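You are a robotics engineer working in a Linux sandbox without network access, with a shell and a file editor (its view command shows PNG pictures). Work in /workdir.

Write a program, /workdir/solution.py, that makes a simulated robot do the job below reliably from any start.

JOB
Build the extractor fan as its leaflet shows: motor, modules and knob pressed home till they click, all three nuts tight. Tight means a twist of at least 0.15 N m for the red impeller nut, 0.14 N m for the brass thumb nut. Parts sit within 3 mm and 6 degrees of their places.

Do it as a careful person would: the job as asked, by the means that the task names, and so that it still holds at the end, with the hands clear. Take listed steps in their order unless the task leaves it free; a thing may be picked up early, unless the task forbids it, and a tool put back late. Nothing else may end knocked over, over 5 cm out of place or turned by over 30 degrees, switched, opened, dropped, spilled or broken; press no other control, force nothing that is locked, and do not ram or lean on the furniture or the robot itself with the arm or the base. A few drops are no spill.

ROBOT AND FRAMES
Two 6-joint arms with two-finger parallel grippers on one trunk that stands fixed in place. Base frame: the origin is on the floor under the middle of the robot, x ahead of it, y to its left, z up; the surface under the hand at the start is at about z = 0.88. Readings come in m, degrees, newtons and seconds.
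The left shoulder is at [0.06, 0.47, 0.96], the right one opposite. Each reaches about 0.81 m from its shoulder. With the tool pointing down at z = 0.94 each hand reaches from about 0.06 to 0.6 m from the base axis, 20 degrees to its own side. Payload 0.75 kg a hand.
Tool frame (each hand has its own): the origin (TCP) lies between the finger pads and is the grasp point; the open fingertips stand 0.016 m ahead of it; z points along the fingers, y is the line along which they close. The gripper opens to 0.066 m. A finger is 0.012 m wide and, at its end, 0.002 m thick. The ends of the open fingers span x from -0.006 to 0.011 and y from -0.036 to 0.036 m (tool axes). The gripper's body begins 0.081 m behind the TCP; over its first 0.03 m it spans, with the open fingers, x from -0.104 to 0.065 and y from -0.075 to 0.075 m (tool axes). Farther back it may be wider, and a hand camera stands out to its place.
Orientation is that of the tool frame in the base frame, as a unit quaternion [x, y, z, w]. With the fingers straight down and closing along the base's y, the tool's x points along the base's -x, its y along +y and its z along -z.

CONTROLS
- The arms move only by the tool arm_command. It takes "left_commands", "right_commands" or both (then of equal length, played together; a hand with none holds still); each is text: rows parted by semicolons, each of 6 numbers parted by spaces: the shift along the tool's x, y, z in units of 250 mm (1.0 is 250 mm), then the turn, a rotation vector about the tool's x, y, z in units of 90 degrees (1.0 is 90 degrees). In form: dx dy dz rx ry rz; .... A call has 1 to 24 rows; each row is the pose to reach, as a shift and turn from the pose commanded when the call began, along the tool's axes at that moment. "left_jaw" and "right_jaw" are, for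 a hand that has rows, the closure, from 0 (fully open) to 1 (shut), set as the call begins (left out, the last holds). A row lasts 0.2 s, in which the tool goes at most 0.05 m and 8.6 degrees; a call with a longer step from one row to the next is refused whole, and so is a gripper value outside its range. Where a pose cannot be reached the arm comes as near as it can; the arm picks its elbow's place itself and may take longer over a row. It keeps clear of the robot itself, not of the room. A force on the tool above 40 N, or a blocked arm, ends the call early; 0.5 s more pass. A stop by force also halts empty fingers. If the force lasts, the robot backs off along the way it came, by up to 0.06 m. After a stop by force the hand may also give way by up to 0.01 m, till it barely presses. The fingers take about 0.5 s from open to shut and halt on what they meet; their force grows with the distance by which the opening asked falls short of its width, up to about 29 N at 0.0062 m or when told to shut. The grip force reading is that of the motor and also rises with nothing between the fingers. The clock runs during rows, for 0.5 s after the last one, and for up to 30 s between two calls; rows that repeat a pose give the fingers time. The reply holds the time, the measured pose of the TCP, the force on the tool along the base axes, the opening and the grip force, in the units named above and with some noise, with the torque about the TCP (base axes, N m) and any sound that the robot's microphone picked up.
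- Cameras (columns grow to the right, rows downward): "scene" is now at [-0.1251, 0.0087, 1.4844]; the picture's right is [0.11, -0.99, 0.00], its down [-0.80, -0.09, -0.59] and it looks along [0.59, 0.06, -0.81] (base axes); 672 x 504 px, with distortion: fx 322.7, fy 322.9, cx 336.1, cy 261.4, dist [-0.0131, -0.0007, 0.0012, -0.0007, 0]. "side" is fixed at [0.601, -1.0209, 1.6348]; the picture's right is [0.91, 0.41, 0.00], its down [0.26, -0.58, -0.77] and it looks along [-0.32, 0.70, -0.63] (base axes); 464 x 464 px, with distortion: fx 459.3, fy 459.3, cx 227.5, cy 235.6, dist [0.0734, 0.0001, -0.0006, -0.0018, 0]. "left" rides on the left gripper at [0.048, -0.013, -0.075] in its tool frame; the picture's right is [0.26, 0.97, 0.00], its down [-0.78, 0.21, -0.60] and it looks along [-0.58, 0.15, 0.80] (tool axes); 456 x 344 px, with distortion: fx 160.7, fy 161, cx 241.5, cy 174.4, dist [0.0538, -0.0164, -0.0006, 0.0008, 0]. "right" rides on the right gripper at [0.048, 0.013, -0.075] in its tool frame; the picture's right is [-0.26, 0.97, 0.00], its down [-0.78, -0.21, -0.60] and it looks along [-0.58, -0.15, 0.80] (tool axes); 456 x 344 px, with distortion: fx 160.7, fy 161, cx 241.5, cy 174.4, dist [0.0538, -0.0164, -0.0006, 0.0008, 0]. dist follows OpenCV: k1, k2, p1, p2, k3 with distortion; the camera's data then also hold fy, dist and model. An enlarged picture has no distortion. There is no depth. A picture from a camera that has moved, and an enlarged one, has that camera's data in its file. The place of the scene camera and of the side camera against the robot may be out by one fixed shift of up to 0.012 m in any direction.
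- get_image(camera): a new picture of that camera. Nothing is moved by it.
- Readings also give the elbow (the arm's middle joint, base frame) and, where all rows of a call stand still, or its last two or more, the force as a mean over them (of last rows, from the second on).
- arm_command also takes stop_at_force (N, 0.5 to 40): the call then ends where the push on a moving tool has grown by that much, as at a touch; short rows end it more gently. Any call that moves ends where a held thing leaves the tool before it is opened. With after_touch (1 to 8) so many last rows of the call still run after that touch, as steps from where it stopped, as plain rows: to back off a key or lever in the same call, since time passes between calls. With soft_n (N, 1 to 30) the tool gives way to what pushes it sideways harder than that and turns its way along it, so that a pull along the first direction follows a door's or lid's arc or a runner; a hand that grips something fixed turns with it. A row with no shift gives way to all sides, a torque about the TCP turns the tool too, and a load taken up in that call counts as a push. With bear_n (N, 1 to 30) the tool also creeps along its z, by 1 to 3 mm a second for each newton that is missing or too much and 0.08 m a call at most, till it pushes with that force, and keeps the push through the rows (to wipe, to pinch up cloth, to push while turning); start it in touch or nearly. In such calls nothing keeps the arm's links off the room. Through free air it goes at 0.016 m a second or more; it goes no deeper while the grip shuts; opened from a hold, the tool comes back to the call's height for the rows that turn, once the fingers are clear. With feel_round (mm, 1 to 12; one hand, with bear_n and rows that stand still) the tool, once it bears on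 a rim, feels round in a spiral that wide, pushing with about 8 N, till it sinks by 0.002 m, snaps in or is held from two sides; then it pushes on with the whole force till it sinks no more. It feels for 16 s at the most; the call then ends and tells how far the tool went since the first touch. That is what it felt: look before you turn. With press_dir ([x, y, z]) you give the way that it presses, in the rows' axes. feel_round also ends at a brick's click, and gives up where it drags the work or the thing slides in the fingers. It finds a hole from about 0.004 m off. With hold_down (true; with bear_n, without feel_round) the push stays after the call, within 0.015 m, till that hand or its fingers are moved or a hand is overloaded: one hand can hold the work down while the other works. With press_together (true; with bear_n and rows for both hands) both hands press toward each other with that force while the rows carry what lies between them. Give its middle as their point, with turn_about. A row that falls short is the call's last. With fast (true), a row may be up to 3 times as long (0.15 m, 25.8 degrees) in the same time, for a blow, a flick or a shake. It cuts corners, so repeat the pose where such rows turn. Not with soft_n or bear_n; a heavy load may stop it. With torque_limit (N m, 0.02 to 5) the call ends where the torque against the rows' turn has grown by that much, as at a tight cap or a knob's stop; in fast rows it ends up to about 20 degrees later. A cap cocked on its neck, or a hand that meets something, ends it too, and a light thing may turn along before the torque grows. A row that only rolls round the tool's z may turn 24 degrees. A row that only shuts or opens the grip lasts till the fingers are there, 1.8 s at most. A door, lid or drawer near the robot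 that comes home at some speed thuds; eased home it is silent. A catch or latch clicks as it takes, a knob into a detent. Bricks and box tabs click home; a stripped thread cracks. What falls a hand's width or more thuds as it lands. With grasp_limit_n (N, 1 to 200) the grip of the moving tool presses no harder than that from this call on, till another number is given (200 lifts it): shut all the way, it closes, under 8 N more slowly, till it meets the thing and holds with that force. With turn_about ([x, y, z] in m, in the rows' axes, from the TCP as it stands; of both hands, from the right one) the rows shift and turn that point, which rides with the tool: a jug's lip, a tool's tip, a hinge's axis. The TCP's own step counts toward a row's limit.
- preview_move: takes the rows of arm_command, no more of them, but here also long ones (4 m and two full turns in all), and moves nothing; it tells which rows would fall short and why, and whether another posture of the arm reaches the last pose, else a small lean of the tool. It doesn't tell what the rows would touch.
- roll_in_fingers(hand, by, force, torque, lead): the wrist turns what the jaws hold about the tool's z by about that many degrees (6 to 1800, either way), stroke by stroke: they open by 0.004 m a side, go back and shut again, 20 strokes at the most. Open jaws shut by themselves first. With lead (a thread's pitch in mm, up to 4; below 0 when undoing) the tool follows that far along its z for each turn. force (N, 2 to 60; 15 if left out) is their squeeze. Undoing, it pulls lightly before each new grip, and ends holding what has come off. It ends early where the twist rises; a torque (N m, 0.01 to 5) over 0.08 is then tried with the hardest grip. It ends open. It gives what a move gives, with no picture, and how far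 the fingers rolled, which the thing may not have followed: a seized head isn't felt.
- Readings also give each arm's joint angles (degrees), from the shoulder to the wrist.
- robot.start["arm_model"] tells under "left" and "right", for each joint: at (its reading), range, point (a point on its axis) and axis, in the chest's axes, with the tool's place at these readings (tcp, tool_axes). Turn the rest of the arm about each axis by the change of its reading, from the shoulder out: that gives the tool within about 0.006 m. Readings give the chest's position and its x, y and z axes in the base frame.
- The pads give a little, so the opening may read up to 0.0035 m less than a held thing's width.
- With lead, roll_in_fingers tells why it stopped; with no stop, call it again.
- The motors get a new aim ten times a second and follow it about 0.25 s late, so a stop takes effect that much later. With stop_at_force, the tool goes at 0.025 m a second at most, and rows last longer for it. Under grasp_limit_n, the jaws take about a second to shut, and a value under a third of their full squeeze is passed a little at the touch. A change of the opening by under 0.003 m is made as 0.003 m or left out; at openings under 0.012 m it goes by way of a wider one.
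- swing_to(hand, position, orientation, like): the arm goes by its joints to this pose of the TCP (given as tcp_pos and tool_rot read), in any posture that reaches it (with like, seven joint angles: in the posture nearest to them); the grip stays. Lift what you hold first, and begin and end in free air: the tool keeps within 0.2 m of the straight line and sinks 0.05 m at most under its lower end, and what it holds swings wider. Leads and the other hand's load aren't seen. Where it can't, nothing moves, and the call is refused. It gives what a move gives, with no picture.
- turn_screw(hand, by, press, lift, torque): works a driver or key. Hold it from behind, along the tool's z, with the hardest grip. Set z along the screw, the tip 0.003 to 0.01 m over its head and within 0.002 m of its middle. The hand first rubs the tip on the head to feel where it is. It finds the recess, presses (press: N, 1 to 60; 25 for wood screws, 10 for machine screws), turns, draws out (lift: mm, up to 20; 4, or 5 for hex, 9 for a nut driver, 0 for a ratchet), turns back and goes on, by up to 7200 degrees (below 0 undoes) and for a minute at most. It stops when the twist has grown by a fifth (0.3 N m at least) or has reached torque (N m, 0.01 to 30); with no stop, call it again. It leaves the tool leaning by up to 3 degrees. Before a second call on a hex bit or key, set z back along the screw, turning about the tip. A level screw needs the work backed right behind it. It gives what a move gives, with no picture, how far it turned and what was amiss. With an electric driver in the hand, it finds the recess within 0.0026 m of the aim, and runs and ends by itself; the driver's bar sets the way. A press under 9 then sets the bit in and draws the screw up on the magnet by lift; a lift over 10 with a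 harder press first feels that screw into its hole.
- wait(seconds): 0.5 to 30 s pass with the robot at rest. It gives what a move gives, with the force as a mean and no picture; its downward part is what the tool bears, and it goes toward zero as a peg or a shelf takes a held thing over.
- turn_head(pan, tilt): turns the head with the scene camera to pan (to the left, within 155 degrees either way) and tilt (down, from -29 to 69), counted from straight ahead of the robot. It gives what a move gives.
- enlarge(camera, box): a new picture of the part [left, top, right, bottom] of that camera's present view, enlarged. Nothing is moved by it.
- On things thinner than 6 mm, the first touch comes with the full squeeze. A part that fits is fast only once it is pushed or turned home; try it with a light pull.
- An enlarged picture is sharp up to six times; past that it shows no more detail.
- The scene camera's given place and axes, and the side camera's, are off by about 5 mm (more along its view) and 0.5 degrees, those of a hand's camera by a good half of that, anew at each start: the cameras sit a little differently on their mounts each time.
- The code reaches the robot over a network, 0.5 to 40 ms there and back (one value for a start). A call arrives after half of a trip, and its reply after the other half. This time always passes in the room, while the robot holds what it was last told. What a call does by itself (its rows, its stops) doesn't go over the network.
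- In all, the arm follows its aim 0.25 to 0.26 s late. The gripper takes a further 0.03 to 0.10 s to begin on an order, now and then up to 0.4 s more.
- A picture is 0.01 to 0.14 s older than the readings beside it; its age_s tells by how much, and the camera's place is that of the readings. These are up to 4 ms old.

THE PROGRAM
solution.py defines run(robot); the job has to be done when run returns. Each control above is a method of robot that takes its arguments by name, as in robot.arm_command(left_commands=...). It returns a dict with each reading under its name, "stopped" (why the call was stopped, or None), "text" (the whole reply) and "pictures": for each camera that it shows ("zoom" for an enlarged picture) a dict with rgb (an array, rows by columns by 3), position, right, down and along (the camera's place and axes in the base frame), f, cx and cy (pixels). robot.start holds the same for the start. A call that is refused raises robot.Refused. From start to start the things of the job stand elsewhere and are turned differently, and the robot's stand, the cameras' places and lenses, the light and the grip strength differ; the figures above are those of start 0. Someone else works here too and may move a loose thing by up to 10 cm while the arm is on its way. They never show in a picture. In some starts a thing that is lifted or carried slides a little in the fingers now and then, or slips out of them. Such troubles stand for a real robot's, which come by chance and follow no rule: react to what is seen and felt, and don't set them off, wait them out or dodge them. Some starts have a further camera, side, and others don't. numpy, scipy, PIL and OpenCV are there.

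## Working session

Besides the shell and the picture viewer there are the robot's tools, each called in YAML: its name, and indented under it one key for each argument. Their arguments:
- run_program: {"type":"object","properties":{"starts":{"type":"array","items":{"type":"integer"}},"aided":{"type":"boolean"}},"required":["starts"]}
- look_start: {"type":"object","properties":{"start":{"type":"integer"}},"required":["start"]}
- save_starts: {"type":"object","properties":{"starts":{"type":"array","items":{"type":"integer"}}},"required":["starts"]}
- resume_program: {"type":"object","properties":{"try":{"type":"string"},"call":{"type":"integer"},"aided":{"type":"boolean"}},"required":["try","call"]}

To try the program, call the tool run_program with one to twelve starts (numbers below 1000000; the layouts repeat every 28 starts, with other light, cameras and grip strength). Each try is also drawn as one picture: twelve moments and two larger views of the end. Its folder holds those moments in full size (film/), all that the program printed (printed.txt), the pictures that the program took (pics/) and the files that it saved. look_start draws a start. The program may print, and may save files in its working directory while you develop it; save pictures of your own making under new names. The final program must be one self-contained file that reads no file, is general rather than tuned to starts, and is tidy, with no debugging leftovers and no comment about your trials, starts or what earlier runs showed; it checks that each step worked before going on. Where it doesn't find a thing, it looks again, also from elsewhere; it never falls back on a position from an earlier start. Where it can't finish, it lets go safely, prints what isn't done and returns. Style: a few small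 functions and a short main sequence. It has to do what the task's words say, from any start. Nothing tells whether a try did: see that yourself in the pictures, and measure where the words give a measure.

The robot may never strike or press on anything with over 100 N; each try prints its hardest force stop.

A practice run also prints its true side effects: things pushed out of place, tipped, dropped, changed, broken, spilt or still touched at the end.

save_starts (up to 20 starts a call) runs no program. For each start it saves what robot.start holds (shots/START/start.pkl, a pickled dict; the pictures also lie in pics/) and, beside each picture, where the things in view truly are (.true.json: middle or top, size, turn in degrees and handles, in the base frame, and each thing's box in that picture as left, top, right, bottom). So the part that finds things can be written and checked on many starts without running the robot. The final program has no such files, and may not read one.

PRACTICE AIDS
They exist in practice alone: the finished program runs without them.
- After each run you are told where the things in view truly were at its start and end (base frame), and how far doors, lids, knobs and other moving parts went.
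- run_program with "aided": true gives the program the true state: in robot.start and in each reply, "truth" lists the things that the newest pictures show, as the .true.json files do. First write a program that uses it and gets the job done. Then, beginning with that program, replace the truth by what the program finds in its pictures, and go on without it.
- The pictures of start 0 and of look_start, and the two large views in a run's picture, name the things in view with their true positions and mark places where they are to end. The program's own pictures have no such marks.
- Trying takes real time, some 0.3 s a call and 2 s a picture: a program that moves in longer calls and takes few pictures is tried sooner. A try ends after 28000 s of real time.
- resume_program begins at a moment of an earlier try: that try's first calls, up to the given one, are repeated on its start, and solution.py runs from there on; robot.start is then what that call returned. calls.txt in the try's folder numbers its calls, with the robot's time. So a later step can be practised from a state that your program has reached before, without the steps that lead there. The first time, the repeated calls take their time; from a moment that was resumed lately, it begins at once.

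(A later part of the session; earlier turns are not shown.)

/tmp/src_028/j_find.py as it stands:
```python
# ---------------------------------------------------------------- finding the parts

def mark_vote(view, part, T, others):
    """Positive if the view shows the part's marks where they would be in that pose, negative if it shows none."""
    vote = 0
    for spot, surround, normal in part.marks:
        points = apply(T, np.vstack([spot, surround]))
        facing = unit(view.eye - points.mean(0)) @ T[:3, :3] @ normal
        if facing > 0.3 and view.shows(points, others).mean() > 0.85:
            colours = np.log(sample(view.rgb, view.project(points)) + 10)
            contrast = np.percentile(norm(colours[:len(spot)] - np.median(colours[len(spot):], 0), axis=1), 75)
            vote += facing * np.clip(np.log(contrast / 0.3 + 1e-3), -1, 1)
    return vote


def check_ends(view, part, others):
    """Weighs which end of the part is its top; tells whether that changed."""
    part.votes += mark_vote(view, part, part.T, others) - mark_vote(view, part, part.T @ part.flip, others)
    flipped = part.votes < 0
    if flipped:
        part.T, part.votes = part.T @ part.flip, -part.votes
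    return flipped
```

```bash
cd /workdir && cat src/g_rig.py src/h_room.py
```

```text
# ---------------------------------------------------------------- the robot and what it knows of itself

class Trouble(Exception):
    """A step went wrong."""


class Rig:
    """The robot, with one running estimate of its joints' offsets, its head's error and the housing's place."""

    def __init__(self, robot):
        self.robot, self.reply = robot, robot.start
        self.lenses = {name: View(picture) for name, picture in robot.start["pictures"].items()}
        self.arms = [Arm(self, "left"), Arm(self, "right")]
        self.housing, self.parts = open_housing(), fan_parts()
        self.cover = next(part for part in self.parts if part.name == "cover")
        self.board, self.leaflet = None, None
        self.clicks = 0
        self.mishaps = []  # poses of the tool in which taking hold went wrong
        joints = [0.8, 1.0, 1.0, 1.8, 1.5, 2.0]
        self.doubt = np.diag([*joints, *joints, 0.5, 0.5, 0.5, 8 * MM, 8 * MM, 8 * MM, 0, 0, 0])

    def call(self, name, **options):
        try:
            reply = getattr(self.robot, name)(**options)
        except self.robot.Refused as refusal:
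            raise Trouble(f"{name} was refused: {refusal}") from None
        sounds = " ".join(line for line in reply["text"].splitlines() if line.startswith("heard"))
        self.clicks += sounds.count("snap") - sounds.count("pop")
        if "left_tcp_pos" in reply:
            self.reply = reply
        return reply

    def picture(self, camera, lens, points=None):
        if points is None:
            return self.call("get_image", camera=camera)["pictures"][camera]
        uv = lens.project(points)
        half = lens.size / 2 * np.clip((np.ptp(uv, axis=0) / lens.size).max() * 1.1, 0.16, 0.99)
        middle = np.clip((uv.min(0) + uv.max(0)) / 2, half, lens.size - half)
        box = [int(v) for v in (*(middle - half), *(middle + half))]
        return self.call("enlarge", camera=camera, box=box)["pictures"]["zoom"]

    def view(self, points=None):
        """A picture of the scene camera; with points, an enlarged one that takes them in."""
        lens = self.lenses["scene"]
        view = View(self.picture("scene", lens, points), lens.camera)
        view.tint = lens.tint
        return view

    def others(self, *left_out):
        """The shapes and poses of the things that may hide another."""
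        for arm in self.arms:
            if arm.held:
                arm.held.T = arm.T @ arm.load
        return [(p.shape, p.T) for p in (self.housing, *self.parts) if p.T is not None and p not in left_out]

    @property
    def mounted(self):
        return [part for part in self.parts if part.mounted and part.T is not None]

    @property
    def clicks_due(self):
        return sum(part.done and part.fixing == "click" for part in self.parts)

    def move_housing(self, T):
        for part in self.mounted:
            part.T = T @ inv(self.housing.T) @ part.T
        self.housing.T = T

    def close_housing(self):
        """From now on the cover, and all that is under it, counts as the housing."""
        for part in self.mounted:
            part.T = None
        T, self.housing = self.housing.T, closed_housing()
        self.housing.T = T

    def doubt_housing(self, turn, move):
        """The housing may have shifted by so many degrees and millimetres."""
        spread = self.doubt @ self.doubt.T + np.diag(np.r_[np.zeros(18), turn, move * MM, move * MM] ** 2)
        self.doubt = np.linalg.cholesky(spread)

    def effects(self, eye, arm=None, q=None):
        """How each unknown shifts the housing as a camera at eye sees it."""
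        effects = np.zeros((6, 21))
        if arm:
            first = 6 * self.arms.index(arm)
            effects[:, first:first + 6] = -arm.chain.jacobian(q, eye)
        else:
            effects[:, 12:18] = -np.eye(6)
        effects[:, 18] = [*Z, *np.radians(np.cross(Z, eye - self.housing.T[:3, 3]))]
        effects[3:5, 19:] = np.eye(2)
        return effects

    def sight_housing(self, views, arm=None, least=0.45):
        """Fits the housing in a camera's views and learns from it. Gives its pose as that camera sees it."""
        eye, before = views[0].eye.copy(), views[0].camera
        effects = self.effects(eye, arm, views[0].q + arm.offsets if arm else None)
        spread = np.hstack([effects @ self.doubt, leeway(0.15, 0.6) if arm else leeway(0.03, 1.0)])
        fit = register(views, self.housing.shape, self.housing.T, spread, eye, self.others(self.housing))
        if fit.score < least or fit.count < 60:
            return None
        change = self.doubt @ fit.z[:21]
        self.doubt = self.doubt @ np.linalg.cholesky(inv(fit.information)[:21, :21])
        for each, offsets in zip(self.arms, change[:12].reshape(2, 6)):
            each.offsets = each.offsets + offsets
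        head = self.lenses["scene"]
        head.camera = nudged(head.camera, head.eye, change[12:18])
        self.move_housing(nudged(self.housing.T, self.housing.T[:3, 3], np.r_[0, 0, change[18:], 0]))
        for view in views:
            view.camera = arm.placed(view).camera if arm else head.camera
        return views[0].camera @ inv(before) @ fit.T


# ---------------------------------------------------------------- free space

COUNTER, BOARD = 0.880, 0.889
BOARD_SHAPE = Shape(6).box(110, 380, -9, 0)
# What stands round the board: x from, x to, y from, y to (from the board's middle) and height.
TOPS = ((-0.14, 0.6, -0.9, 0.385, COUNTER), (-0.11, 0.11, -0.38, 0.38, BOARD))
FLAT_CLUTTER = ((0.130, 0.182, -0.140, 0.060, 0.897), (0.130, 0.188, -0.234, -0.186, 0.892),
                (0.122, 0.175, -0.425, -0.286, 0.922))
MUG = ((0.131, 0.193, 0.143, 0.167, 0.976), (0.139, 0.185, 0.132, 0.178, 0.976), (0.150, 0.174, 0.124, 0.186, 0.976))
STERILISER = ((0.202, 0.6, -0.17, 0.066, 0.922), (0.238, 0.6, -0.17, 0.066, 0.945), (0.285, 0.6, -0.195, 0, 0.91))
CLEANER = ((0.178, 0.6, -0.46, -0.241, 0.932), (0.185, 0.6, -0.46, -0.33, 0.95), (0.22, 0.6, -0.46, -0.239, 1.0))
DISPENSER = ((0.235, 0.6, 0.13, 0.40, 1.11), (0.183, 0.24, 0.28, 0.326, 1.06))
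TALL_CLUTTER = (*MUG, *STERILISER, *CLEANER, *DISPENSER, (0.06, 0.6, -0.9, -0.48, 1.15), (0.34, 0.6, -0.9, 0.9, 1.40))
LEAFLET = ((-0.1, 0.12, -0.6, 0, 0.885), *((x, 0.06, -0.6, 0, 1.063 + 1.73 * x) for x in np.arange(-0.1, 0.05, 0.006)))
BARE, TIGHT, CLOSE, ROOMY, WIDE, HIGH = range(6)


class Terrain:
    """The height of everything on the counter but for some parts, with several margins."""

    CELL = 2 * MM
    CORNER, SIZE = np.array([-0.1, -0.9]), np.array([500, 900])
    MARGINS = {CLOSE: (1, 1), ROOMY: (3, 2.5), WIDE: (6, 10), HIGH: (10, 22)}  # cells sideways, millimetres upward

    def __init__(self, rig, *left_out):
        self.mishaps = rig.mishaps
        heights = self.with_boxes(np.full(self.SIZE, COUNTER - 0.02, np.float32), rig.board, *TOPS)
        for part in (rig.housing, *rig.parts):
            if part.T is not None and part not in (*left_out, *(arm.held for arm in rig.arms)):
                points = apply(part.T, part.skin)
                np.maximum.at(heights, tuple(self.cells(points).T), points[:, 2].astype(np.float32))
        crowded = self.with_boxes(self.with_boxes(heights, rig.leaflet, *LEAFLET), rig.board, *TALL_CLUTTER)
        self.maps = [np.maximum(cv2.erode(each, np.ones((3, 3))), each - 6 * MM) for each in (heights, crowded)]
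        heights = self.with_boxes(crowded, rig.board, *FLAT_CLUTTER)
        for n, up in self.MARGINS.values():
            self.maps.append(cv2.dilate(heights, cv2.getStructuringElement(cv2.MORPH_ELLIPSE, (2 * n + 1,) * 2)) + up * MM)

    def with_boxes(self, heights, frame, *boxes):
        for x0, x1, y0, y1, top in boxes:
            outline = self.cells(apply(frame, np.array([[x0, y0, 0], [x1, y0, 0], [x1, y1, 0], [x0, y1, 0]])))
            heights = np.maximum(heights, cv2.fillConvexPoly(np.zeros_like(heights), outline[:, ::-1].copy(), top))
        return heights

    def cells(self, points):
        return np.clip(np.rint((points[..., :2] - self.CORNER) / self.CELL), 0, self.SIZE - 1).astype(np.int32)

    def lack(self, poses, points, margin):
        """For each pose, how much higher it would have to be to keep the points clear."""
        lacks = []
        for chunk in np.array_split(poses.astype(np.float32), len(poses) // 500 + 1):
            placed = points.astype(np.float32) @ chunk[:, :3, :3].transpose(0, 2, 1) + chunk[:, None, :3, 3]
            cells = self.cells(placed)
            lacks.append((self.maps[margin][cells[..., 0], cells[..., 1]] - placed[..., 2]).max(1, initial=-1))
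        return np.concatenate(lacks)

    def unsunk(self, part):
        """The pose of a part, raised if it seems to reach below all that is under it."""
        ground = self.maps[BARE][tuple(self.cells(part.corners).T)].min()
        return shift(max(ground - part.corners[:, 2].min(), 0) * Z) @ part.T

    def in_sight(self, points, eyes):
        """For each eye, which of the points nothing hides from it."""
        ways, clear = unit(eyes[:, None] - points), True
        for distance in np.arange(0.004, 0.15, 0.004):
            cells = self.cells(points + distance * ways)
            clear &= self.maps[CLOSE][cells[..., 0], cells[..., 1]] < points[:, 2] + distance * ways[..., 2]
        return clear

    def admits(self, poses, gap, margin):
        """Which poses of the tool are free; the hand's body gets a wider margin than the fingers."""
        tips, body = gripper_points(round(gap, 3))
        free = np.ones(len(poses), bool)
        wider = margin + (margin != TIGHT)
        for points, level in ((body[::23], wider), (tips[::11], margin), (body, wider), (tips, margin)):
            if free.any():
                free[free] = self.lack(poses[free], points, level) < 0
        return free


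def travel(arm, goal, **options):
    """Goes to a pose, high enough to pass over what lies between."""
    chain, start, end = arm.chain, arm.q, arm.chain.joints(goal)
    poses = np.array([chain.tool(q) for q in np.linspace(start, end, int(abs(end - start).max() / 2.5) + 3)])
    poses[:, :3, 3] = np.linspace(poses[0, :3, 3], goal[:3, 3], len(poses))
    points = np.vstack(gripper_points(round(max(arm.gap, options.get("gap", 0)), 2)))
    if arm.held:
        points = np.vstack([points, apply(arm.load, arm.held.coarse)])
    lack = Terrain(arm.rig).lack(poses, points, HIGH)
    height = max((poses[:, 2, 3] + lack)[lack > 0], default=0)

    def raised(T, share=1.0):
        return chain.joints(chain.reaching(shift(Z * max(height - T[2, 3], 0) * share) @ T))

    shares = np.linspace(0, 1, 5)
    path = [raised(poses[0], s) for s in shares] + [raised(T) for T in poses] + [raised(goal, s) for s in shares[::-1]]
    arm.trim = arm.trim / 2
    if not arm.follow(path, learn=0.3, **options):
        raise Trouble(f"the {arm.side} arm was stopped on its way")


def folded(arm):
    return np.array([-40 if arm.side == "left" else 40, -42, 103, 0, 112, 0])


def park(rig, but=None):
    """Folds the arms back, out of each other's way and out of the head's view."""
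    for arm in rig.arms:
        if arm is not but and abs(arm.q - folded(arm)).max() > 8:
            travel(arm, arm.chain.tool(folded(arm)))


def tool_turn(yaw, lean=0, towards=0):
    """The fingers point down, turned by yaw, and then lean out in the direction towards."""
    return rot(-lean * toward(towards + 90)) @ rot(Z * yaw) @ DOWN


def vantages(arm, target, distances):
    """Poses from which the hand's camera sees a point, just ahead of the fingers."""
    out = heading(target - arm.chain.shoulder)
    turns = [tool_turn(out + yaw, lean, out + aside) for yaw in range(-150, 151, 30)
             for lean, aside in ((0, 0), (15, 0), (20, -60), (20, 60), (30, 0), (35, -30), (35, 30), (45, 0), (15, 180))]
    poses = np.array([pose(turn, target - turn[:, 2] * d) for turn in turns for d in distances])
    return poses[arm.chain.margin(poses) > 4]


def calibrate(arm):
    """Learns the camera's place from the fingers, and the joints' offsets from a few views of the housing."""
    rig, sightings = arm.rig, 0
    poses = vantages(arm, apply(rig.housing.T, 0.02 * Z), (0.12, 0.16, 0.2))
    poses = poses[poses[:, 2, 3] > BOARD + 0.125]
    park(rig, arm)
    for k in range(4):
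        joints = arm.chain.joints(poses)
        spreads = [rig.effects(T[:3, 3], arm, q) @ rig.doubt / np.repeat([[0.15], [0.6 * MM]], 3, 0) for T, q in zip(poses, joints)]
        worth = [np.linalg.slogdet(s @ s.T + np.eye(6))[1] for s in spreads] - abs(joints - arm.q).max(1) / 80
        travel(arm, poses[np.argmax(worth)], gap=WIDEST)
        if k == 0:
            find_mount(arm)
            take_tint(rig, arm.blank(), arm.view())
        sightings += rig.sight_housing([arm.view(rig.housing.corners)], arm) is not None
    if sightings < 3:
        raise Trouble(f"the {arm.side} camera does not show the housing")
    arm.calibrated = True


def find_mount(arm):
    fingers = finger_shape(arm.gap)
    view = arm.view(apply(arm.T, fingers.edges[fingers.edges[:, 2] > -0.025, :3]))
    view.screens = []
    fit = register([view], fingers, view.tool, leeway(0.3, 2.5), view.eye, keep=5)
    if fit.score < 0.35:
        raise Trouble(f"the {arm.side} camera does not show the fingers")
    arm.mount = inv(fit.T) @ view.camera
```

```bash
cd /workdir && cat src/i_plan.py
```

```text
# ---------------------------------------------------------------- choosing grips, stopovers and the housing's place

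STANDOFF = 0.035
BACK = shift(-STANDOFF * Z)


def posture_costs(arm, tools, rise=0.015):
    """What speaks against these poses of the tool, as far as the arm goes."""
    cost = np.full(tools.shape[:-2], np.inf)
    level = (tools[..., 2, 2] < -0.5) & (abs(tools[..., 2, 1]) < 0.45)
    level &= norm(tools[..., :3, 3] - arm.chain.shoulder, axis=-1) < 0.76
    tools = tools[level]
    q = arm.chain.joints(tools)
    margin = np.minimum(q - Chain.LOW, Chain.HIGH - q).min(1)
    for T in (shift(rise * Z) @ tools, tools @ BACK):
        margin[margin > 0] = np.minimum(margin[margin > 0], arm.chain.margin(T[margin > 0]))
    cost[level] = (np.where(margin > 0, 1 + 3 * np.exp(-abs(margin) / 8), np.inf) + 3 * (1 + tools[:, 2, 2])
                   + 8 * tools[:, 2, 1] ** 2 + 0.2 * (q[:, 5] / 180) ** 2 + (np.maximum(62 - q[:, 2], 0) / 12) ** 2)
    return cost


def room_costs(terrain, tools, grip):
    """What speaks against these poses of the tool, as far as the things round it go."""
    cost = np.full(len(tools), np.inf)
    k = np.flatnonzero(terrain.admits(tools, grip.ajar, TIGHT))
    k = k[terrain.admits(tools[k] @ BACK, grip.ajar, TIGHT)]
    cost[k] = 5
    for gap, margin, price in ((grip.ajar, CLOSE, 1.7), (grip.opening, CLOSE, 1), (grip.opening, ROOMY, 0)):
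        k = k[terrain.admits(tools[k], gap, margin)]
        cost[k] = price
    return cost + sum(4 * (abs(tools - T) < [0.4, 0.4, 0.4, 0.012]).all((1, 2)) for T in terrain.mishaps)


def grip_costs(arm, part, grip, placements, terrain, rise=0.015):
    """For each placement of the part, what speaks against the best pose of the tool with this grip, and that pose."""
    tools = placements[:, None] @ part.spins @ grip.T
    cost = posture_costs(arm, tools, rise) + (grip.lean / 90) ** 2
    if len(placements) > 1:
        cost[cost.argsort(1).argsort(1) >= 3] = np.inf
    reached = np.isfinite(cost)
    if reached.any():
        cost[reached] += room_costs(terrain, tools[reached], grip)
    best = cost.argmin(1)
    return cost[range(len(best)), best], tools[range(len(best)), best]


def home_costs(rig, part, holds, housings):
    """For each hold and each pose of the housing, what speaks against putting the part home."""
    terrain = Terrain(rig, part)
    costs = np.full((len(holds), len(housings)), np.inf)
    for k, (arm, grip) in enumerate(holds):
        if abs(grip.lean) <= (0 if part.fixing == "thread" else 34):
            tools = part.home @ part.spins @ grip.T
            foot_hidden = grip.lean > 12 and grip.point[2] > 20 * MM and part.fixing == "click"
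            room = room_costs(terrain, rig.housing.T @ tools, grip) + (grip.lean / 20) ** 2 + 8 * foot_hidden
            tools, room = tools[np.isfinite(room)], room[np.isfinite(room)]
            posture = posture_costs(arm, housings[:, None] @ tools, part.depth + 8 * MM)
            costs[k] = (1 + (4 if part.fixing == "thread" else 2) * (posture - 1) + room).min(1, initial=np.inf)
    return costs


def may_roll_off(rig, part, T):
    """Whether a round part in that pose lies on its side, a short roll from the board's edge."""
    way = np.cross(Z, T[:3, 2]) * 0.65 * part.coarse[:, 0].max()
    track = apply(T, part.coarse.mean(0)) + np.outer([0, -1, 1], way)
    on_board = (abs(apply(inv(rig.board), track)[:, :2]) < [0.11, 0.38]).all(1)
    return part.round and abs(T[2, 2]) < 0.2 and on_board[0] and not on_board.all()


def stopovers(rig, part, terrain, effort=1):
    """Free places on the board, with the part as it lies now or nearer to upright."""
    headings = range(0, 360, 30)
    turns = [rot(Z * a) for a in headings[:1 if part.round else None]]
    if part.T[2, 2] < -0.7:
        turns += [turn @ DOWN for turn in turns]
    if part.T[2, 2] < 0.5:
        side = toward(90 * round(heading(part.unspun(part.T)[2]) / 90))
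        turns += [rot(Z * a) @ rot(swing(side, Z)) for a in headings]
    spots = apply(rig.board, np.array([[x, y, 0] for x in np.arange(-4, 5) * 0.021 for y in np.arange(-17, 18) * 0.021]))
    places = np.array([shift(spot) @ T for T in (part.resting(turn, 0 * Z) for turn in turns) for spot in spots])
    places = places[terrain.lack(places, part.coarse, WIDE) < (Terrain.MARGINS[WIDE][1] + 1) * MM]
    random = np.random.default_rng(0)
    places = np.vstack([random.permutation(places[places[:, 2, 2].round() == up])[:count * effort]
                        for up, count in ((1, 300), (0, 60), (-1, 30))])
    return places[[not may_roll_off(rig, part, T) for T in places]]


def holds_now(rig, part, terrain):
    """Each arm with each grip, what speaks against taking the part so, and the pose of the tool."""
    holds = [(arm, grip) for arm in rig.arms for grip in part.grips]
    T = part.unspun(terrain.unsunk(part))
    here = [grip_costs(arm, part, grip, T[None], terrain) for arm, grip in holds]
    return holds, np.array([cost[0] for cost, _ in here]), [tools[0] for _, tools in here]


def plan(rig, part, effort=1):
    """The first move of the cheapest way to bring a part home, if any: arm, grip, the tool's pose, and a stopover or None."""
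    terrain = Terrain(rig, part)
    holds, first, tools = holds_now(rig, part, terrain)
    last = home_costs(rig, part, holds, rig.housing.T[None])[:, 0]
    if not np.isfinite(first.min() + last.min()):
        return None
    onward = last
    if (first + last).min() > first.min() + last.min() + 4:
        places = stopovers(rig, part, terrain, effort)
        table = np.full((len(holds), len(places)), np.inf)
        for k, (arm, grip) in enumerate(holds):
            turning = 30 < abs(grip.lean) < (60 if part.T[2, 2] < 0.5 else 36) or (120 < abs(grip.lean) < 150 and part.T[2, 2] < -0.7)
            if first[k] < first.min() + 2.5 or last[k] < last.min() + 3 or turning:
                table[k] = grip_costs(arm, part, grip, places, terrain)[0]
        for _ in range(3):
            via = table + (table + onward[:, None]).min(0) + 2 * norm(places[:, :2, 3] - part.T[:2, 3], axis=1) + 2
            onward = np.minimum(last, via.min(1, initial=np.inf))
    k = (first + onward).argmin()
    if not np.isfinite(first[k] + onward[k]):
        return plan(rig, part, 5) if effort == 1 else None
    return *holds[k], tools[k], places[via[k].argmin()] if onward[k] < last[k] else None


def plan_move(rig, part, point, least):
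    """Arm, part, grip, the tool's pose and a free place for moving a part at least so far from a point, or None."""
    terrain = Terrain(rig, part)
    holds, first, tools = holds_now(rig, part, terrain)
    places = stopovers(rig, part, terrain)
    apart = norm(places[:, :2, 3] - point[:2], axis=1)
    cheap = np.argsort(first)[:30]
    total = np.array([first[k] + grip_costs(holds[k][0], part, holds[k][1], places, terrain)[0] for k in cheap])
    hemmed_in = np.isinf(total[np.isfinite(first[cheap])]).sum(0) / max(np.isfinite(first[cheap]).sum(), 1)
    total += np.where(apart > least, 5 * apart, np.inf) + 4 * (places[:, 2, 2] < 0.5) + 5 * hemmed_in
    if not np.isfinite(total.min(initial=np.inf)):
        return None
    k, place = np.unravel_index(total.argmin(), total.shape)
    arm, grip = holds[cheap[k]]
    return arm, part, grip, tools[cheap[k]], places[place]


def plan_aside(rig, part):
    """A move that takes away the loose neighbour which keeps the fingers from a part, or None."""
    def best_grip(*left_out):
        return holds_now(rig, part, Terrain(rig, part, *left_out))[1].min()

    now = best_grip()
    for other in rig.parts:
        if now < 7 or other is part or other.mounted or other.T is None:
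            continue
        if norm(other.centre - part.centre) < other.radius + 0.12 and best_grip(other) < now - 4:
            move = plan_move(rig, other, part.centre, other.radius + 0.08)
            if move:
                return move
    return None


def plan_drag(rig, part):
    """Arm, part, the tool's turn and the way for drawing a part toward the board if no grip fits round it, or None."""
    room = apply(inv(rig.board), part.centre)[0] - 0.115 - part.radius
    if room < 0.015 or np.isfinite(holds_now(rig, part, Terrain(rig, part, rig.housing, *rig.mounted))[1]).any():
        return None
    terrain = Terrain(rig, part)
    ways = np.outer(np.arange(0.015, 0.054, 0.003), -rig.board[:3, 0])
    free = terrain.lack(np.array([shift(way) for way in ways]) @ terrain.unsunk(part), part.coarse, CLOSE) < 4 * MM
    way = ways[max(np.cumprod(free).sum() - 1, 0)]
    tools = np.array([tip_on(part.behind(way), tool_turn(a, lean, a)) for a in range(0, 360, 2) for lean in range(-58, 59, 2)])
    cost = np.array([posture_costs(arm, tools, 8 * MM) for arm in rig.arms]) + 3 * tools[:, 2, 2]
    for poses in (tools, tools @ BACK, *(shift(way * share - 4 * MM * Z) @ tools for share in (0.5, 1))):
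        k = np.flatnonzero(np.isfinite(cost).any(0))
        cost[:, k] += np.where(terrain.admits(poses[k], 0, TIGHT), 0, np.inf)
        cost[:, k] -= sum(0.25 * terrain.admits(poses[k], 0, margin) for margin in (CLOSE, ROOMY))
    side, k = np.unravel_index(cost.argmin(), cost.shape)
    return (rig.arms[side], part, tools[k, :3, :3], way) if np.isfinite(cost[side, k]) else None


def slide_goals(rig):
    """Poses on the board to which the housing could slide, what speaks against each, and which parts are in its way."""
    angles = (-120, -90, *range(-60, 61, 20), 90, 120)
    steps = np.array([(x * 0.015, y * 0.02, a) for x in range(-5, 4) for y in range(-9, 10) for a in angles])

    def after(steps):
        turns = Rotation.from_rotvec(np.outer(steps[:, 2], Z), degrees=True).as_matrix()
        poses = np.tile(rig.housing.T, (len(steps), 1, 1))
        poses[:, :3, :3] = turns @ poses[:, :3, :3]
        poses[:, :2, 3] += steps[:, :2]
        return poses

    corners = np.array([[x, y, 0, 1] for x in (-0.08, 0.08) for y in (-0.055, 0.055)])
    corners = corners @ (inv(rig.board) @ after(steps)).transpose(0, 2, 1)
    steps = steps[(abs(corners[..., :2]) < [0.11, 0.29]).all((1, 2))]
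    cost = 2.5 + 10 * norm(steps[:, :2], axis=1) + abs(steps[:, 2]) / 40 + 4 * (abs(steps[:, 2]) > 60)
    ways = [inv(after(steps * share)).astype(np.float32) for share in np.linspace(0, 1, 9)]
    in_way = np.zeros((len(steps), len(rig.parts)), bool)
    for k, part in enumerate(rig.parts):
        if part.T is not None and not part.mounted:
            points = np.unique(np.round(apply(part.T, part.coarse)[:, :2] / 0.006), axis=0).astype(np.float32) * 0.006
            room = np.array([(abs(points @ B[:, :2, :2].transpose(0, 2, 1) + B[:, None, :2, 3]) - [0.09, 0.065]).max(2).min(1)
                             for B in ways])
            in_way[:, k] = room.min(0) < np.minimum(room[0] - MM, 0.005)
            crowding = 60 * np.maximum(np.minimum(room[0], 0.045) - room[-1].clip(min=0), 0)
            cost += np.where(in_way[:, k], 7 + 100 * part.radius, crowding)
    return after(steps), cost, in_way


def taking_costs(rig, part, handover, *left_out):
    """Roughly, what speaks against getting a part into each hold, by way of a stopover or, at that price, the other hand."""
    holds, first, _ = holds_now(rig, part, Terrain(rig, part, *left_out))
    if part.mounted:
        return holds, np.zeros((len(holds), 1))
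    for arm in rig.arms:
        own = np.array([hold[0] is arm for hold in holds])
        first[own] = np.minimum(first[own], first[own].min() + 4)
    return holds, np.minimum(first, first.min() + handover)[:, None]


def stroke_costs(arm, starts, ends):
    """What speaks against going from these poses of the tool to those without letting go."""
    unwinds = abs(arm.chain.joints(ends) - arm.chain.joints(starts)).max(-1) > 170
    return np.where(unwinds, np.inf, posture_costs(arm, starts) + posture_costs(arm, ends)) / 2


def plan_slide(rig, part):
    """Arm, grip, goal and the parts in the way for sliding the housing, if that makes the part or its place easier to reach."""
    handover = 7 if part.mounted or plan(rig, part) else 60
    holds, first = taking_costs(rig, part, handover)
    staying = (first + home_costs(rig, part, holds, rig.housing.T[None])).min()
    if staying < 9:
        return None
    goals, cost, in_way = slide_goals(rig)
    apart = norm(goals[:, :2, 3] - part.centre[:2], axis=1) - norm(rig.housing.T[:2, 3] - part.centre[:2])
    first = np.where(apart > 0.05, taking_costs(rig, part, handover, rig.housing, *rig.mounted)[1], first)
    cost += (first + home_costs(rig, part, holds, goals)).min(0)
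    goals, in_way, cost = (each[cost < staying - 1] for each in (goals, in_way, cost))
    grips = np.array([grip.T for grip in rig.housing.grips])
    room = room_costs(Terrain(rig), rig.housing.T @ grips, rig.housing.grips[0])
    total = np.array([cost[:, None] + room + stroke_costs(arm, rig.housing.T @ grips, goals[:, None] @ grips) for arm in rig.arms])
    if not total.min(initial=np.inf) < staying:
        return None
    side, goal, grip = np.unravel_index(total.argmin(), total.shape)
    return rig.arms[side], rig.housing.grips[grip], goals[goal], list(compress(rig.parts, in_way[goal]))
```

```bash
cd /workdir && cat src/j_find.py
```

```text
# ---------------------------------------------------------------- finding the parts

def grid(xs, ys, z=0):
    return np.stack(np.broadcast_arrays(xs[:, None], ys, z), -1)


FOUND, SURE = 0.35, 0.41
STEP = 3 * MM
SOCKETS = Shape().box(17.5, 12.5, FLOOR, 11, GREEN_SOCKET, wall=3).box(17.5, 12.5, FLOOR, 11, BLUE_SOCKET, wall=3)
SPOTS = grid(np.arange(-0.15, 0.3, STEP), np.arange(-0.44, 0.5, STEP))


def wooden(view, points, share):
    """Which points show the board, given that it is the warmest thing among them and takes up at least that share."""
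    warmth = view.tones(points) @ [1, -1, 0]
    return abs(warmth - np.quantile(warmth, 1 - share / 2)) < 0.1


def take_tint(rig, lens, view):
    """Notes the board's colour as a camera shows it."""
    points = apply(rig.board, grid(np.linspace(-0.1, 0.1, 30), np.linspace(-0.36, 0.36, 90), MM).reshape(-1, 3))
    points = points[view.shows(points, rig.others())]
    lens.tint = np.median(view.tones(points[wooden(view, points, 0.4)]), 0)


def find_board(rig):
    """Finds the board as a warm-coloured oblong, and then by its edges."""
    view, cell, guesses = rig.view(), 4 * MM, []
    for yaw in range(-12, 13):
        points = grid(np.arange(0.1, 0.72, cell), np.arange(-0.75, 0.65, cell), BOARD) @ rot(Z * yaw).T
        wood = wooden(view, points, 0.1).astype(float)
        inner, whole, outer = (cv2.boxFilter(wood, -1, (191 + k, 57 + k), normalize=False) for k in (-6, 0, 6))
        contrast = (2 * whole - inner - outer) / (6 * (191 + 57))
        k = np.unravel_index(contrast.argmax(), contrast.shape)
        guesses.append((contrast[k], pose(rot(Z * yaw), points[k] + 3 * MM * X)))
    contrast, T = max(guesses, key=lambda guess: guess[0])
    fit = register([view], BOARD_SHAPE, T, leeway(0.4 * Z, np.array([1.5, 2.5, 0])))
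    if contrast < 0.25 or fit.score < 0.3:
        rig.call("turn_head", pan=0, tilt=48)
        rig.lenses["scene"] = View(rig.picture("scene", None))
        raise Trouble("the board is not to be seen")
    rig.board = fit.T
    take_tint(rig, rig.lenses["scene"], view)
    find_leaflet(rig, view)


def find_leaflet(rig, view):
    """Finds where the white leaflet begins, which leans back at the board's right end."""
    ys = np.arange(-0.385, -0.52, -2 * MM)
    edges = np.linspace([-0.093, 0, 0], [0.027, 0, 0.208], 40) + ys[:, None, None] * Y
    brightness = view.tones(apply(rig.board, edges))[..., 2]
    rise = np.clip(brightness[3:] - brightness[:-3], 0, 0.5).mean(1)
    rig.leaflet = rig.board @ shift(Y * ys[np.argmax(rise > 0.8 * rise.max()) + 1])


def coloured(rig, view, part, points):
    """From 0 to 1, how well each point shows the part's colour, unless a known thing of that colour accounts for it."""
    like = view.likeness(points, part.colour)
    if part.name == "brass nut":
        like = np.maximum(like, 0.6 * (view.tones(points)[..., 2] > np.log(250)))
    alike = [(other.shape, other.T) for other in (rig.housing, *rig.parts)
             if other is not part and other.T is not None and norm(np.subtract(other.colour[0], part.colour[0])[:2]) < 0.2]
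    if part is not rig.housing and not rig.cover.mounted:
        alike.append((SOCKETS, rig.housing.T))
    likely = like > 0.1
    if likely.any() and part is not rig.housing:
        like[likely] *= view.shows(view.ground(view.project(points[likely]), COUNTER), alike, 1.5 * MM)
    return like


def patches(rig, views, part):
    """Points where the views show a patch of the part's colour and size, the best ones first."""
    points = apply(rig.board, SPOTS + min(part.skin[:, 2].mean(), 0.03) * Z)
    share = np.max([coloured(rig, view, part, points) for view in views], 0)
    share *= np.where((abs(SPOTS[..., :2]) < [0.115, 0.385]).all(2), 1, 0.5)
    width = part.skin.std(0).mean() * 0.85 / STEP
    patch = ndimage.gaussian_filter(share, width, mode="nearest") - ndimage.gaussian_filter(share, 2 * width, mode="nearest")
    peaks = (patch == ndimage.maximum_filter(patch, int(5 * width))) & (patch > 0.015)
    return points[peaks][np.argsort(-patch[peaks])]


def hiding(rig, part, T):
    """What may hide a part at T. The housing takes along what is mounted on it."""
    riding = rig.mounted if part is rig.housing else []
    return rig.others(part, *riding) + [(each.shape, T @ each.home) for each in riding]


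def surroundings(part, centre, room):
    return centre + (part.radius + room) * np.vstack([np.eye(3), -np.eye(3)])


def colour_match(rig, view, part, T, others):
    """How much of the part's surface in that pose shows its colour."""
    points = apply(T, part.skin[::len(part.skin) // 400 + 1])
    points = points[view.shows(points + unit(view.eye - points) * 1.5 * MM, [(part.shape, T)])]
    seen = view.shows(points, others)
    if not seen.any():
        return 0
    at_home = part is not rig.housing and part.sits_in(rig.housing, T)
    like = view.likeness(points, part.colour) if at_home else coloured(rig, view, part, points)
    return like[seen].sum() / ((seen.sum() + len(seen)) / 2)


def edge_match(view, part, T, others):
    """How well the picture's edges follow the part's outline, in all of its directions."""
    points, along = view.outline(part.shape, T)
    clear = view.shows(apply(T, points), others, MM)
    if clear.sum() < 10:
        return 0
    uv, normals = view.trace(points[clear], along[clear], T)
    gap, weight = view.nearest_edges(uv, normals, 2)
    cell = 1.5 * MM * view.scale(T[:3, 3])
    _, which, crowd = np.unique(np.round(uv / cell), axis=0, return_inverse=True, return_counts=True)
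    ways = np.array([toward(a)[:2] for a in range(0, 180, 30)])
    shares = (normals @ ways.T) ** 8 / crowd[which.ravel(), None]
    hits = (weight * np.exp(-(gap / 1.6) ** 2)) @ shares / (shares.sum(0) + 0.02 * shares.sum())
    return np.exp(np.log(hits + 0.01).mean())


def merit(rig, view, part, T):
    """How well the view bears out that the part is at T."""
    others = hiding(rig, part, T)
    return edge_match(view, part, T, others) * colour_match(rig, view, part, T, others) ** 0.2


def grounded(terrain, view, part, T):
    """The pose, moved along the camera's line of sight till it rests on what is there."""
    ray = apply(T, part.middle) - view.eye
    poses = np.tile(T, (125, 1, 1))
    poses[:, :3, 3] += np.outer(np.arange(95, -30, -1) * MM + BOARD - apply(T, part.shape.corners)[:, 2].min(), ray / ray[2])
    lack = terrain.lack(poses, part.coarse, BARE)
    return poses[max(np.flatnonzero((lack < 0.5 * MM) & (np.maximum.accumulate(lack) < part.radius)), default=95)]


def seated(rig, view, part, point):
    """If the point is near the part's place in the housing, the poses there that fit the view."""
    home = None if part is rig.housing else rig.housing.T @ part.home
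    if home is None or norm(np.cross(unit(point - view.eye), apply(home, part.middle) - point)) > 0.025:
        return []
    spread = leeway(np.array([1, 1, 6]), np.array([3, 3, 0.7]))
    return [register([view], part.shape, home @ pose(rot(Z * spin)), spread, others=rig.others(part), keep=1).T
            for spin in (range(0, 51, 10) if part.name == "impeller" else [0])]


def recognise(rig, view, part, point):
    """The pose near a point that explains the view best, however the part stands or lies, after its merit."""
    terrain, guesses = Terrain(rig, part, *(each for each in rig.parts if part is rig.housing or not each.mounted)), []
    wide = leeway(0, np.array([1, 1, 0]) * min(0.3 * part.radius / MM, 25))
    for turn in part.stances():
        T = grounded(terrain, view, part, pose(turn, point - turn @ part.skin.mean(0)))
        search = Search(view, part.shape, T, wide, point, hiding(rig, part, T))
        if len(search.uv) > 10:
            z, step = search.shifts(1)
            T = nudged(T, point, wide @ (z[0] @ search.basis))
            guesses.append((search.scores(z, 0.6 * step + 0.4)[0] + coloured(rig, view, part, apply(T, part.coarse)).mean(), T))
    tilt = 0 if part is rig.housing else 8 if part.radius < 0.05 else 3
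    spread = leeway(np.array([tilt, tilt, 6]), np.array([2, 2, 0]) + 0.04 * part.radius / MM)
    found = seated(rig, view, part, point)
    for _, T in sorted(guesses, key=lambda guess: -guess[0])[:8]:
        for share in (1, 0.4):
            T = grounded(terrain, view, part, T)
            T = register([view], part.shape, T, spread * share, others=hiding(rig, part, T), keep=1).T
        found.append(T)
    return max(((merit(rig, view, part, T), T) for T in found), key=lambda each: each[0], default=(0, None))


def mark_vote(view, part, T, others):
    """Positive if the view shows the part's marks where they would be in that pose, negative if it shows none."""
    vote = 0
    for spot, surround, normal in part.marks:
        points = apply(T, np.vstack([spot, surround]))
        facing = unit(view.eye - points.mean(0)) @ T[:3, :3] @ normal
        if facing > 0.3 and view.shows(points, others).mean() > 0.85:
            colours = np.log(sample(view.rgb, view.project(points)) + 10)
            lighter = colours[:len(spot)] - np.median(colours[len(spot):], 0)
            contrast = np.percentile(norm(np.minimum(lighter, 0) if normal[2] < 0 else lighter, axis=1), 75)
            vote += facing * np.clip(np.log(contrast / 0.3 + 1e-3), -1, 1)
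    return vote


def check_ends(view, part, others):
    """Weighs which end of the part is its top; tells whether that changed."""
    part.votes += mark_vote(view, part, part.T, others) - mark_vote(view, part, part.T @ part.flip, others)
    flipped = part.votes < 0
    if flipped:
        part.T, part.votes = part.T @ part.flip, -part.votes
    return flipped


def locate(rig, look, views, part):
    """Looks closer at the likeliest patches in some views till one is the part. Tells whether one was."""
    best = (0, None, None)
    for point in patches(rig, views, part)[:6]:
        if best[0] < SURE:
            view = look(surroundings(part, point, 12 * MM))
            best = max(best, (*recognise(rig, view, part, point), view), key=lambda each: each[0])
    if best[0] > FOUND and part is rig.housing:
        rig.move_housing(pose(rot(Z * heading(best[1][:3, 0])), best[2].ground(best[2].project(best[1][:3, 3]), BOARD)[0]))
    elif best[0] > FOUND:
        part.T, part.votes = best[1], 0
        check_ends(best[2], part, rig.others(part))
    return best[0] > FOUND


def overview(rig):
    """Enlarged views of the head's camera that cover the board and what is round it."""
    return [rig.view(apply(rig.board, strip.reshape(-1, 3))) for strip in np.array_split(SPOTS[::21], 3, axis=1)]


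def find_housing(rig):
    if rig.housing.T is not None:
        rig.doubt_housing(2, 3)
        if rig.sight_housing([rig.view(rig.housing.corners)]) is not None:
            return
    if locate(rig, rig.view, overview(rig), rig.housing):
        rig.doubt_housing(2, 20)
        if rig.sight_housing([rig.view(rig.housing.corners)]) is not None:
            return
    raise Trouble("the housing is not to be seen")


def has_moved(rig, part):
    """Whether the head's camera shows that a part is no longer where it was."""
    others = rig.others(part)
    if rig.lenses["scene"].shows(apply(part.T, part.coarse), others).mean() < 0.6:
        return False
    view = rig.view(surroundings(part, part.centre, 12 * MM))
    return merit(rig, view, part, register([view], part.shape, part.T, leeway(2, 2), others=others).T) < FOUND - 0.03


def survey(rig):
    """Checks with the head's camera where the housing and the loose parts are."""
    park(rig)
    find_housing(rig)
    lost = [part for part in rig.parts if not part.mounted and (part.T is None or has_moved(rig, part))]
    for part in lost:
        part.T = None
    views = overview(rig) if lost else []
    for part in sorted(lost, key=lambda part: -part.radius):
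        locate(rig, rig.view, views, part)


def look_from_above(rig, terrain, points, distances, facing=0 * Z):
    """Takes a hand to where its camera sees most of some points, if it can from along that axis. Gives its arm."""
    best, target = (-np.inf, None, None), points.mean(0)
    for arm in rig.arms:
        poses = vantages(arm, target, distances)
        poses = poses[Terrain(rig).admits(shift(-0.02 * Z) @ poses, WIDEST, WIDE)]
        eyes = (poses @ arm.mount)[:, :3, 3]
        worth = (terrain.in_sight(points, eyes).mean(1) + np.minimum(abs(unit(eyes - target) @ facing), 0.55)
                 - norm(eyes - target, axis=1) - abs(arm.chain.joints(poses) - arm.q).max(1) / 400
                 - norm(target - arm.chain.shoulder))
        if worth.max(initial=-np.inf) > best[0]:
            best = worth.max(), arm, poses[worth.argmax()]
    if best[1] is None:
        raise Trouble("no hand can look there")
    park(rig, best[1])
    travel(*best[1:], gap=WIDEST)
    return best[1]


def seek(rig, parts):
    """Looks for parts with the hands' cameras, first where the head's camera can't see."""
    terrain = Terrain(rig)
    points = apply(rig.board, SPOTS[7:-38:6, 10:-30:6] + 12 * MM * Z).reshape(-1, 3)
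    points = points[terrain.in_sight(points, 9 * Z[None])[0]]
    doubt = np.where(terrain.in_sight(points, rig.lenses["scene"].eye[None])[0], 0.15, 1)
    near = norm(points[:, None] - points, axis=2) < 0.07
    for _ in range(8):
        if all(part.T is not None for part in parts):
            return
        chosen = near[(near @ doubt).argmax()]
        with suppress(Trouble):
            arm = look_from_above(rig, terrain, points[chosen & (doubt > 0.9 * doubt[chosen].mean())], (0.13, 0.18))
            view = arm.view()
            for part in parts:
                if part.T is None:
                    locate(rig, arm.view, [view], part)
            doubt[terrain.in_sight(points, view.eye[None])[0] & view.shows(points) & (norm(points - view.eye, axis=1) < 0.3)] *= 0.1
        doubt[chosen] *= 0.3


def inspect(rig, part):
    """Makes sure from above how a part lies, and whether it sits in its place."""
    distances = np.array([0.07, 0.1, 0.14]) + part.radius
    facing = part.T[:3, :3] @ part.marks[0][2] if part.marks else 0 * Z
    points = apply(part.T, part.coarse[::len(part.coarse) // 60 + 1])
    arm = look_from_above(rig, Terrain(rig, part), points, distances, facing)
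    if norm((rig.housing.T @ part.home - part.T)[:2, 3]) < 0.02 and part is not rig.cover:
        rig.doubt_housing(2, 4)
        rig.sight_housing([arm.view(rig.housing.corners)], arm)
    view = arm.view(surroundings(part, part.centre, 15 * MM))
    T = register([view], part.shape, part.T, leeway(4, np.array([3, 3, 0.7])), others=rig.others(part)).T
    worth = merit(rig, view, part, T)
    afresh = recognise(rig, view, part, points.mean(0))
    if afresh[0] > worth + 0.02:
        (worth, T), part.votes = afresh, 0
    if worth < FOUND - 0.03:
        part.T, part.mounted = None, False
        raise Trouble(f"the {part.name} is not to be seen")
    part.T = T
    check_ends(view, part, rig.others(part))
    part.mounted = part.fixing != "click" and part.sits_in(rig.housing, T)


def track_down(rig, part):
    """Inspects a part, after seeking it if it is lost. One that is nowhere else may be in its place."""
    seek(rig, [part])
    if part.T is None:
        part.T = rig.housing.T @ part.home
    inspect(rig, part)
```

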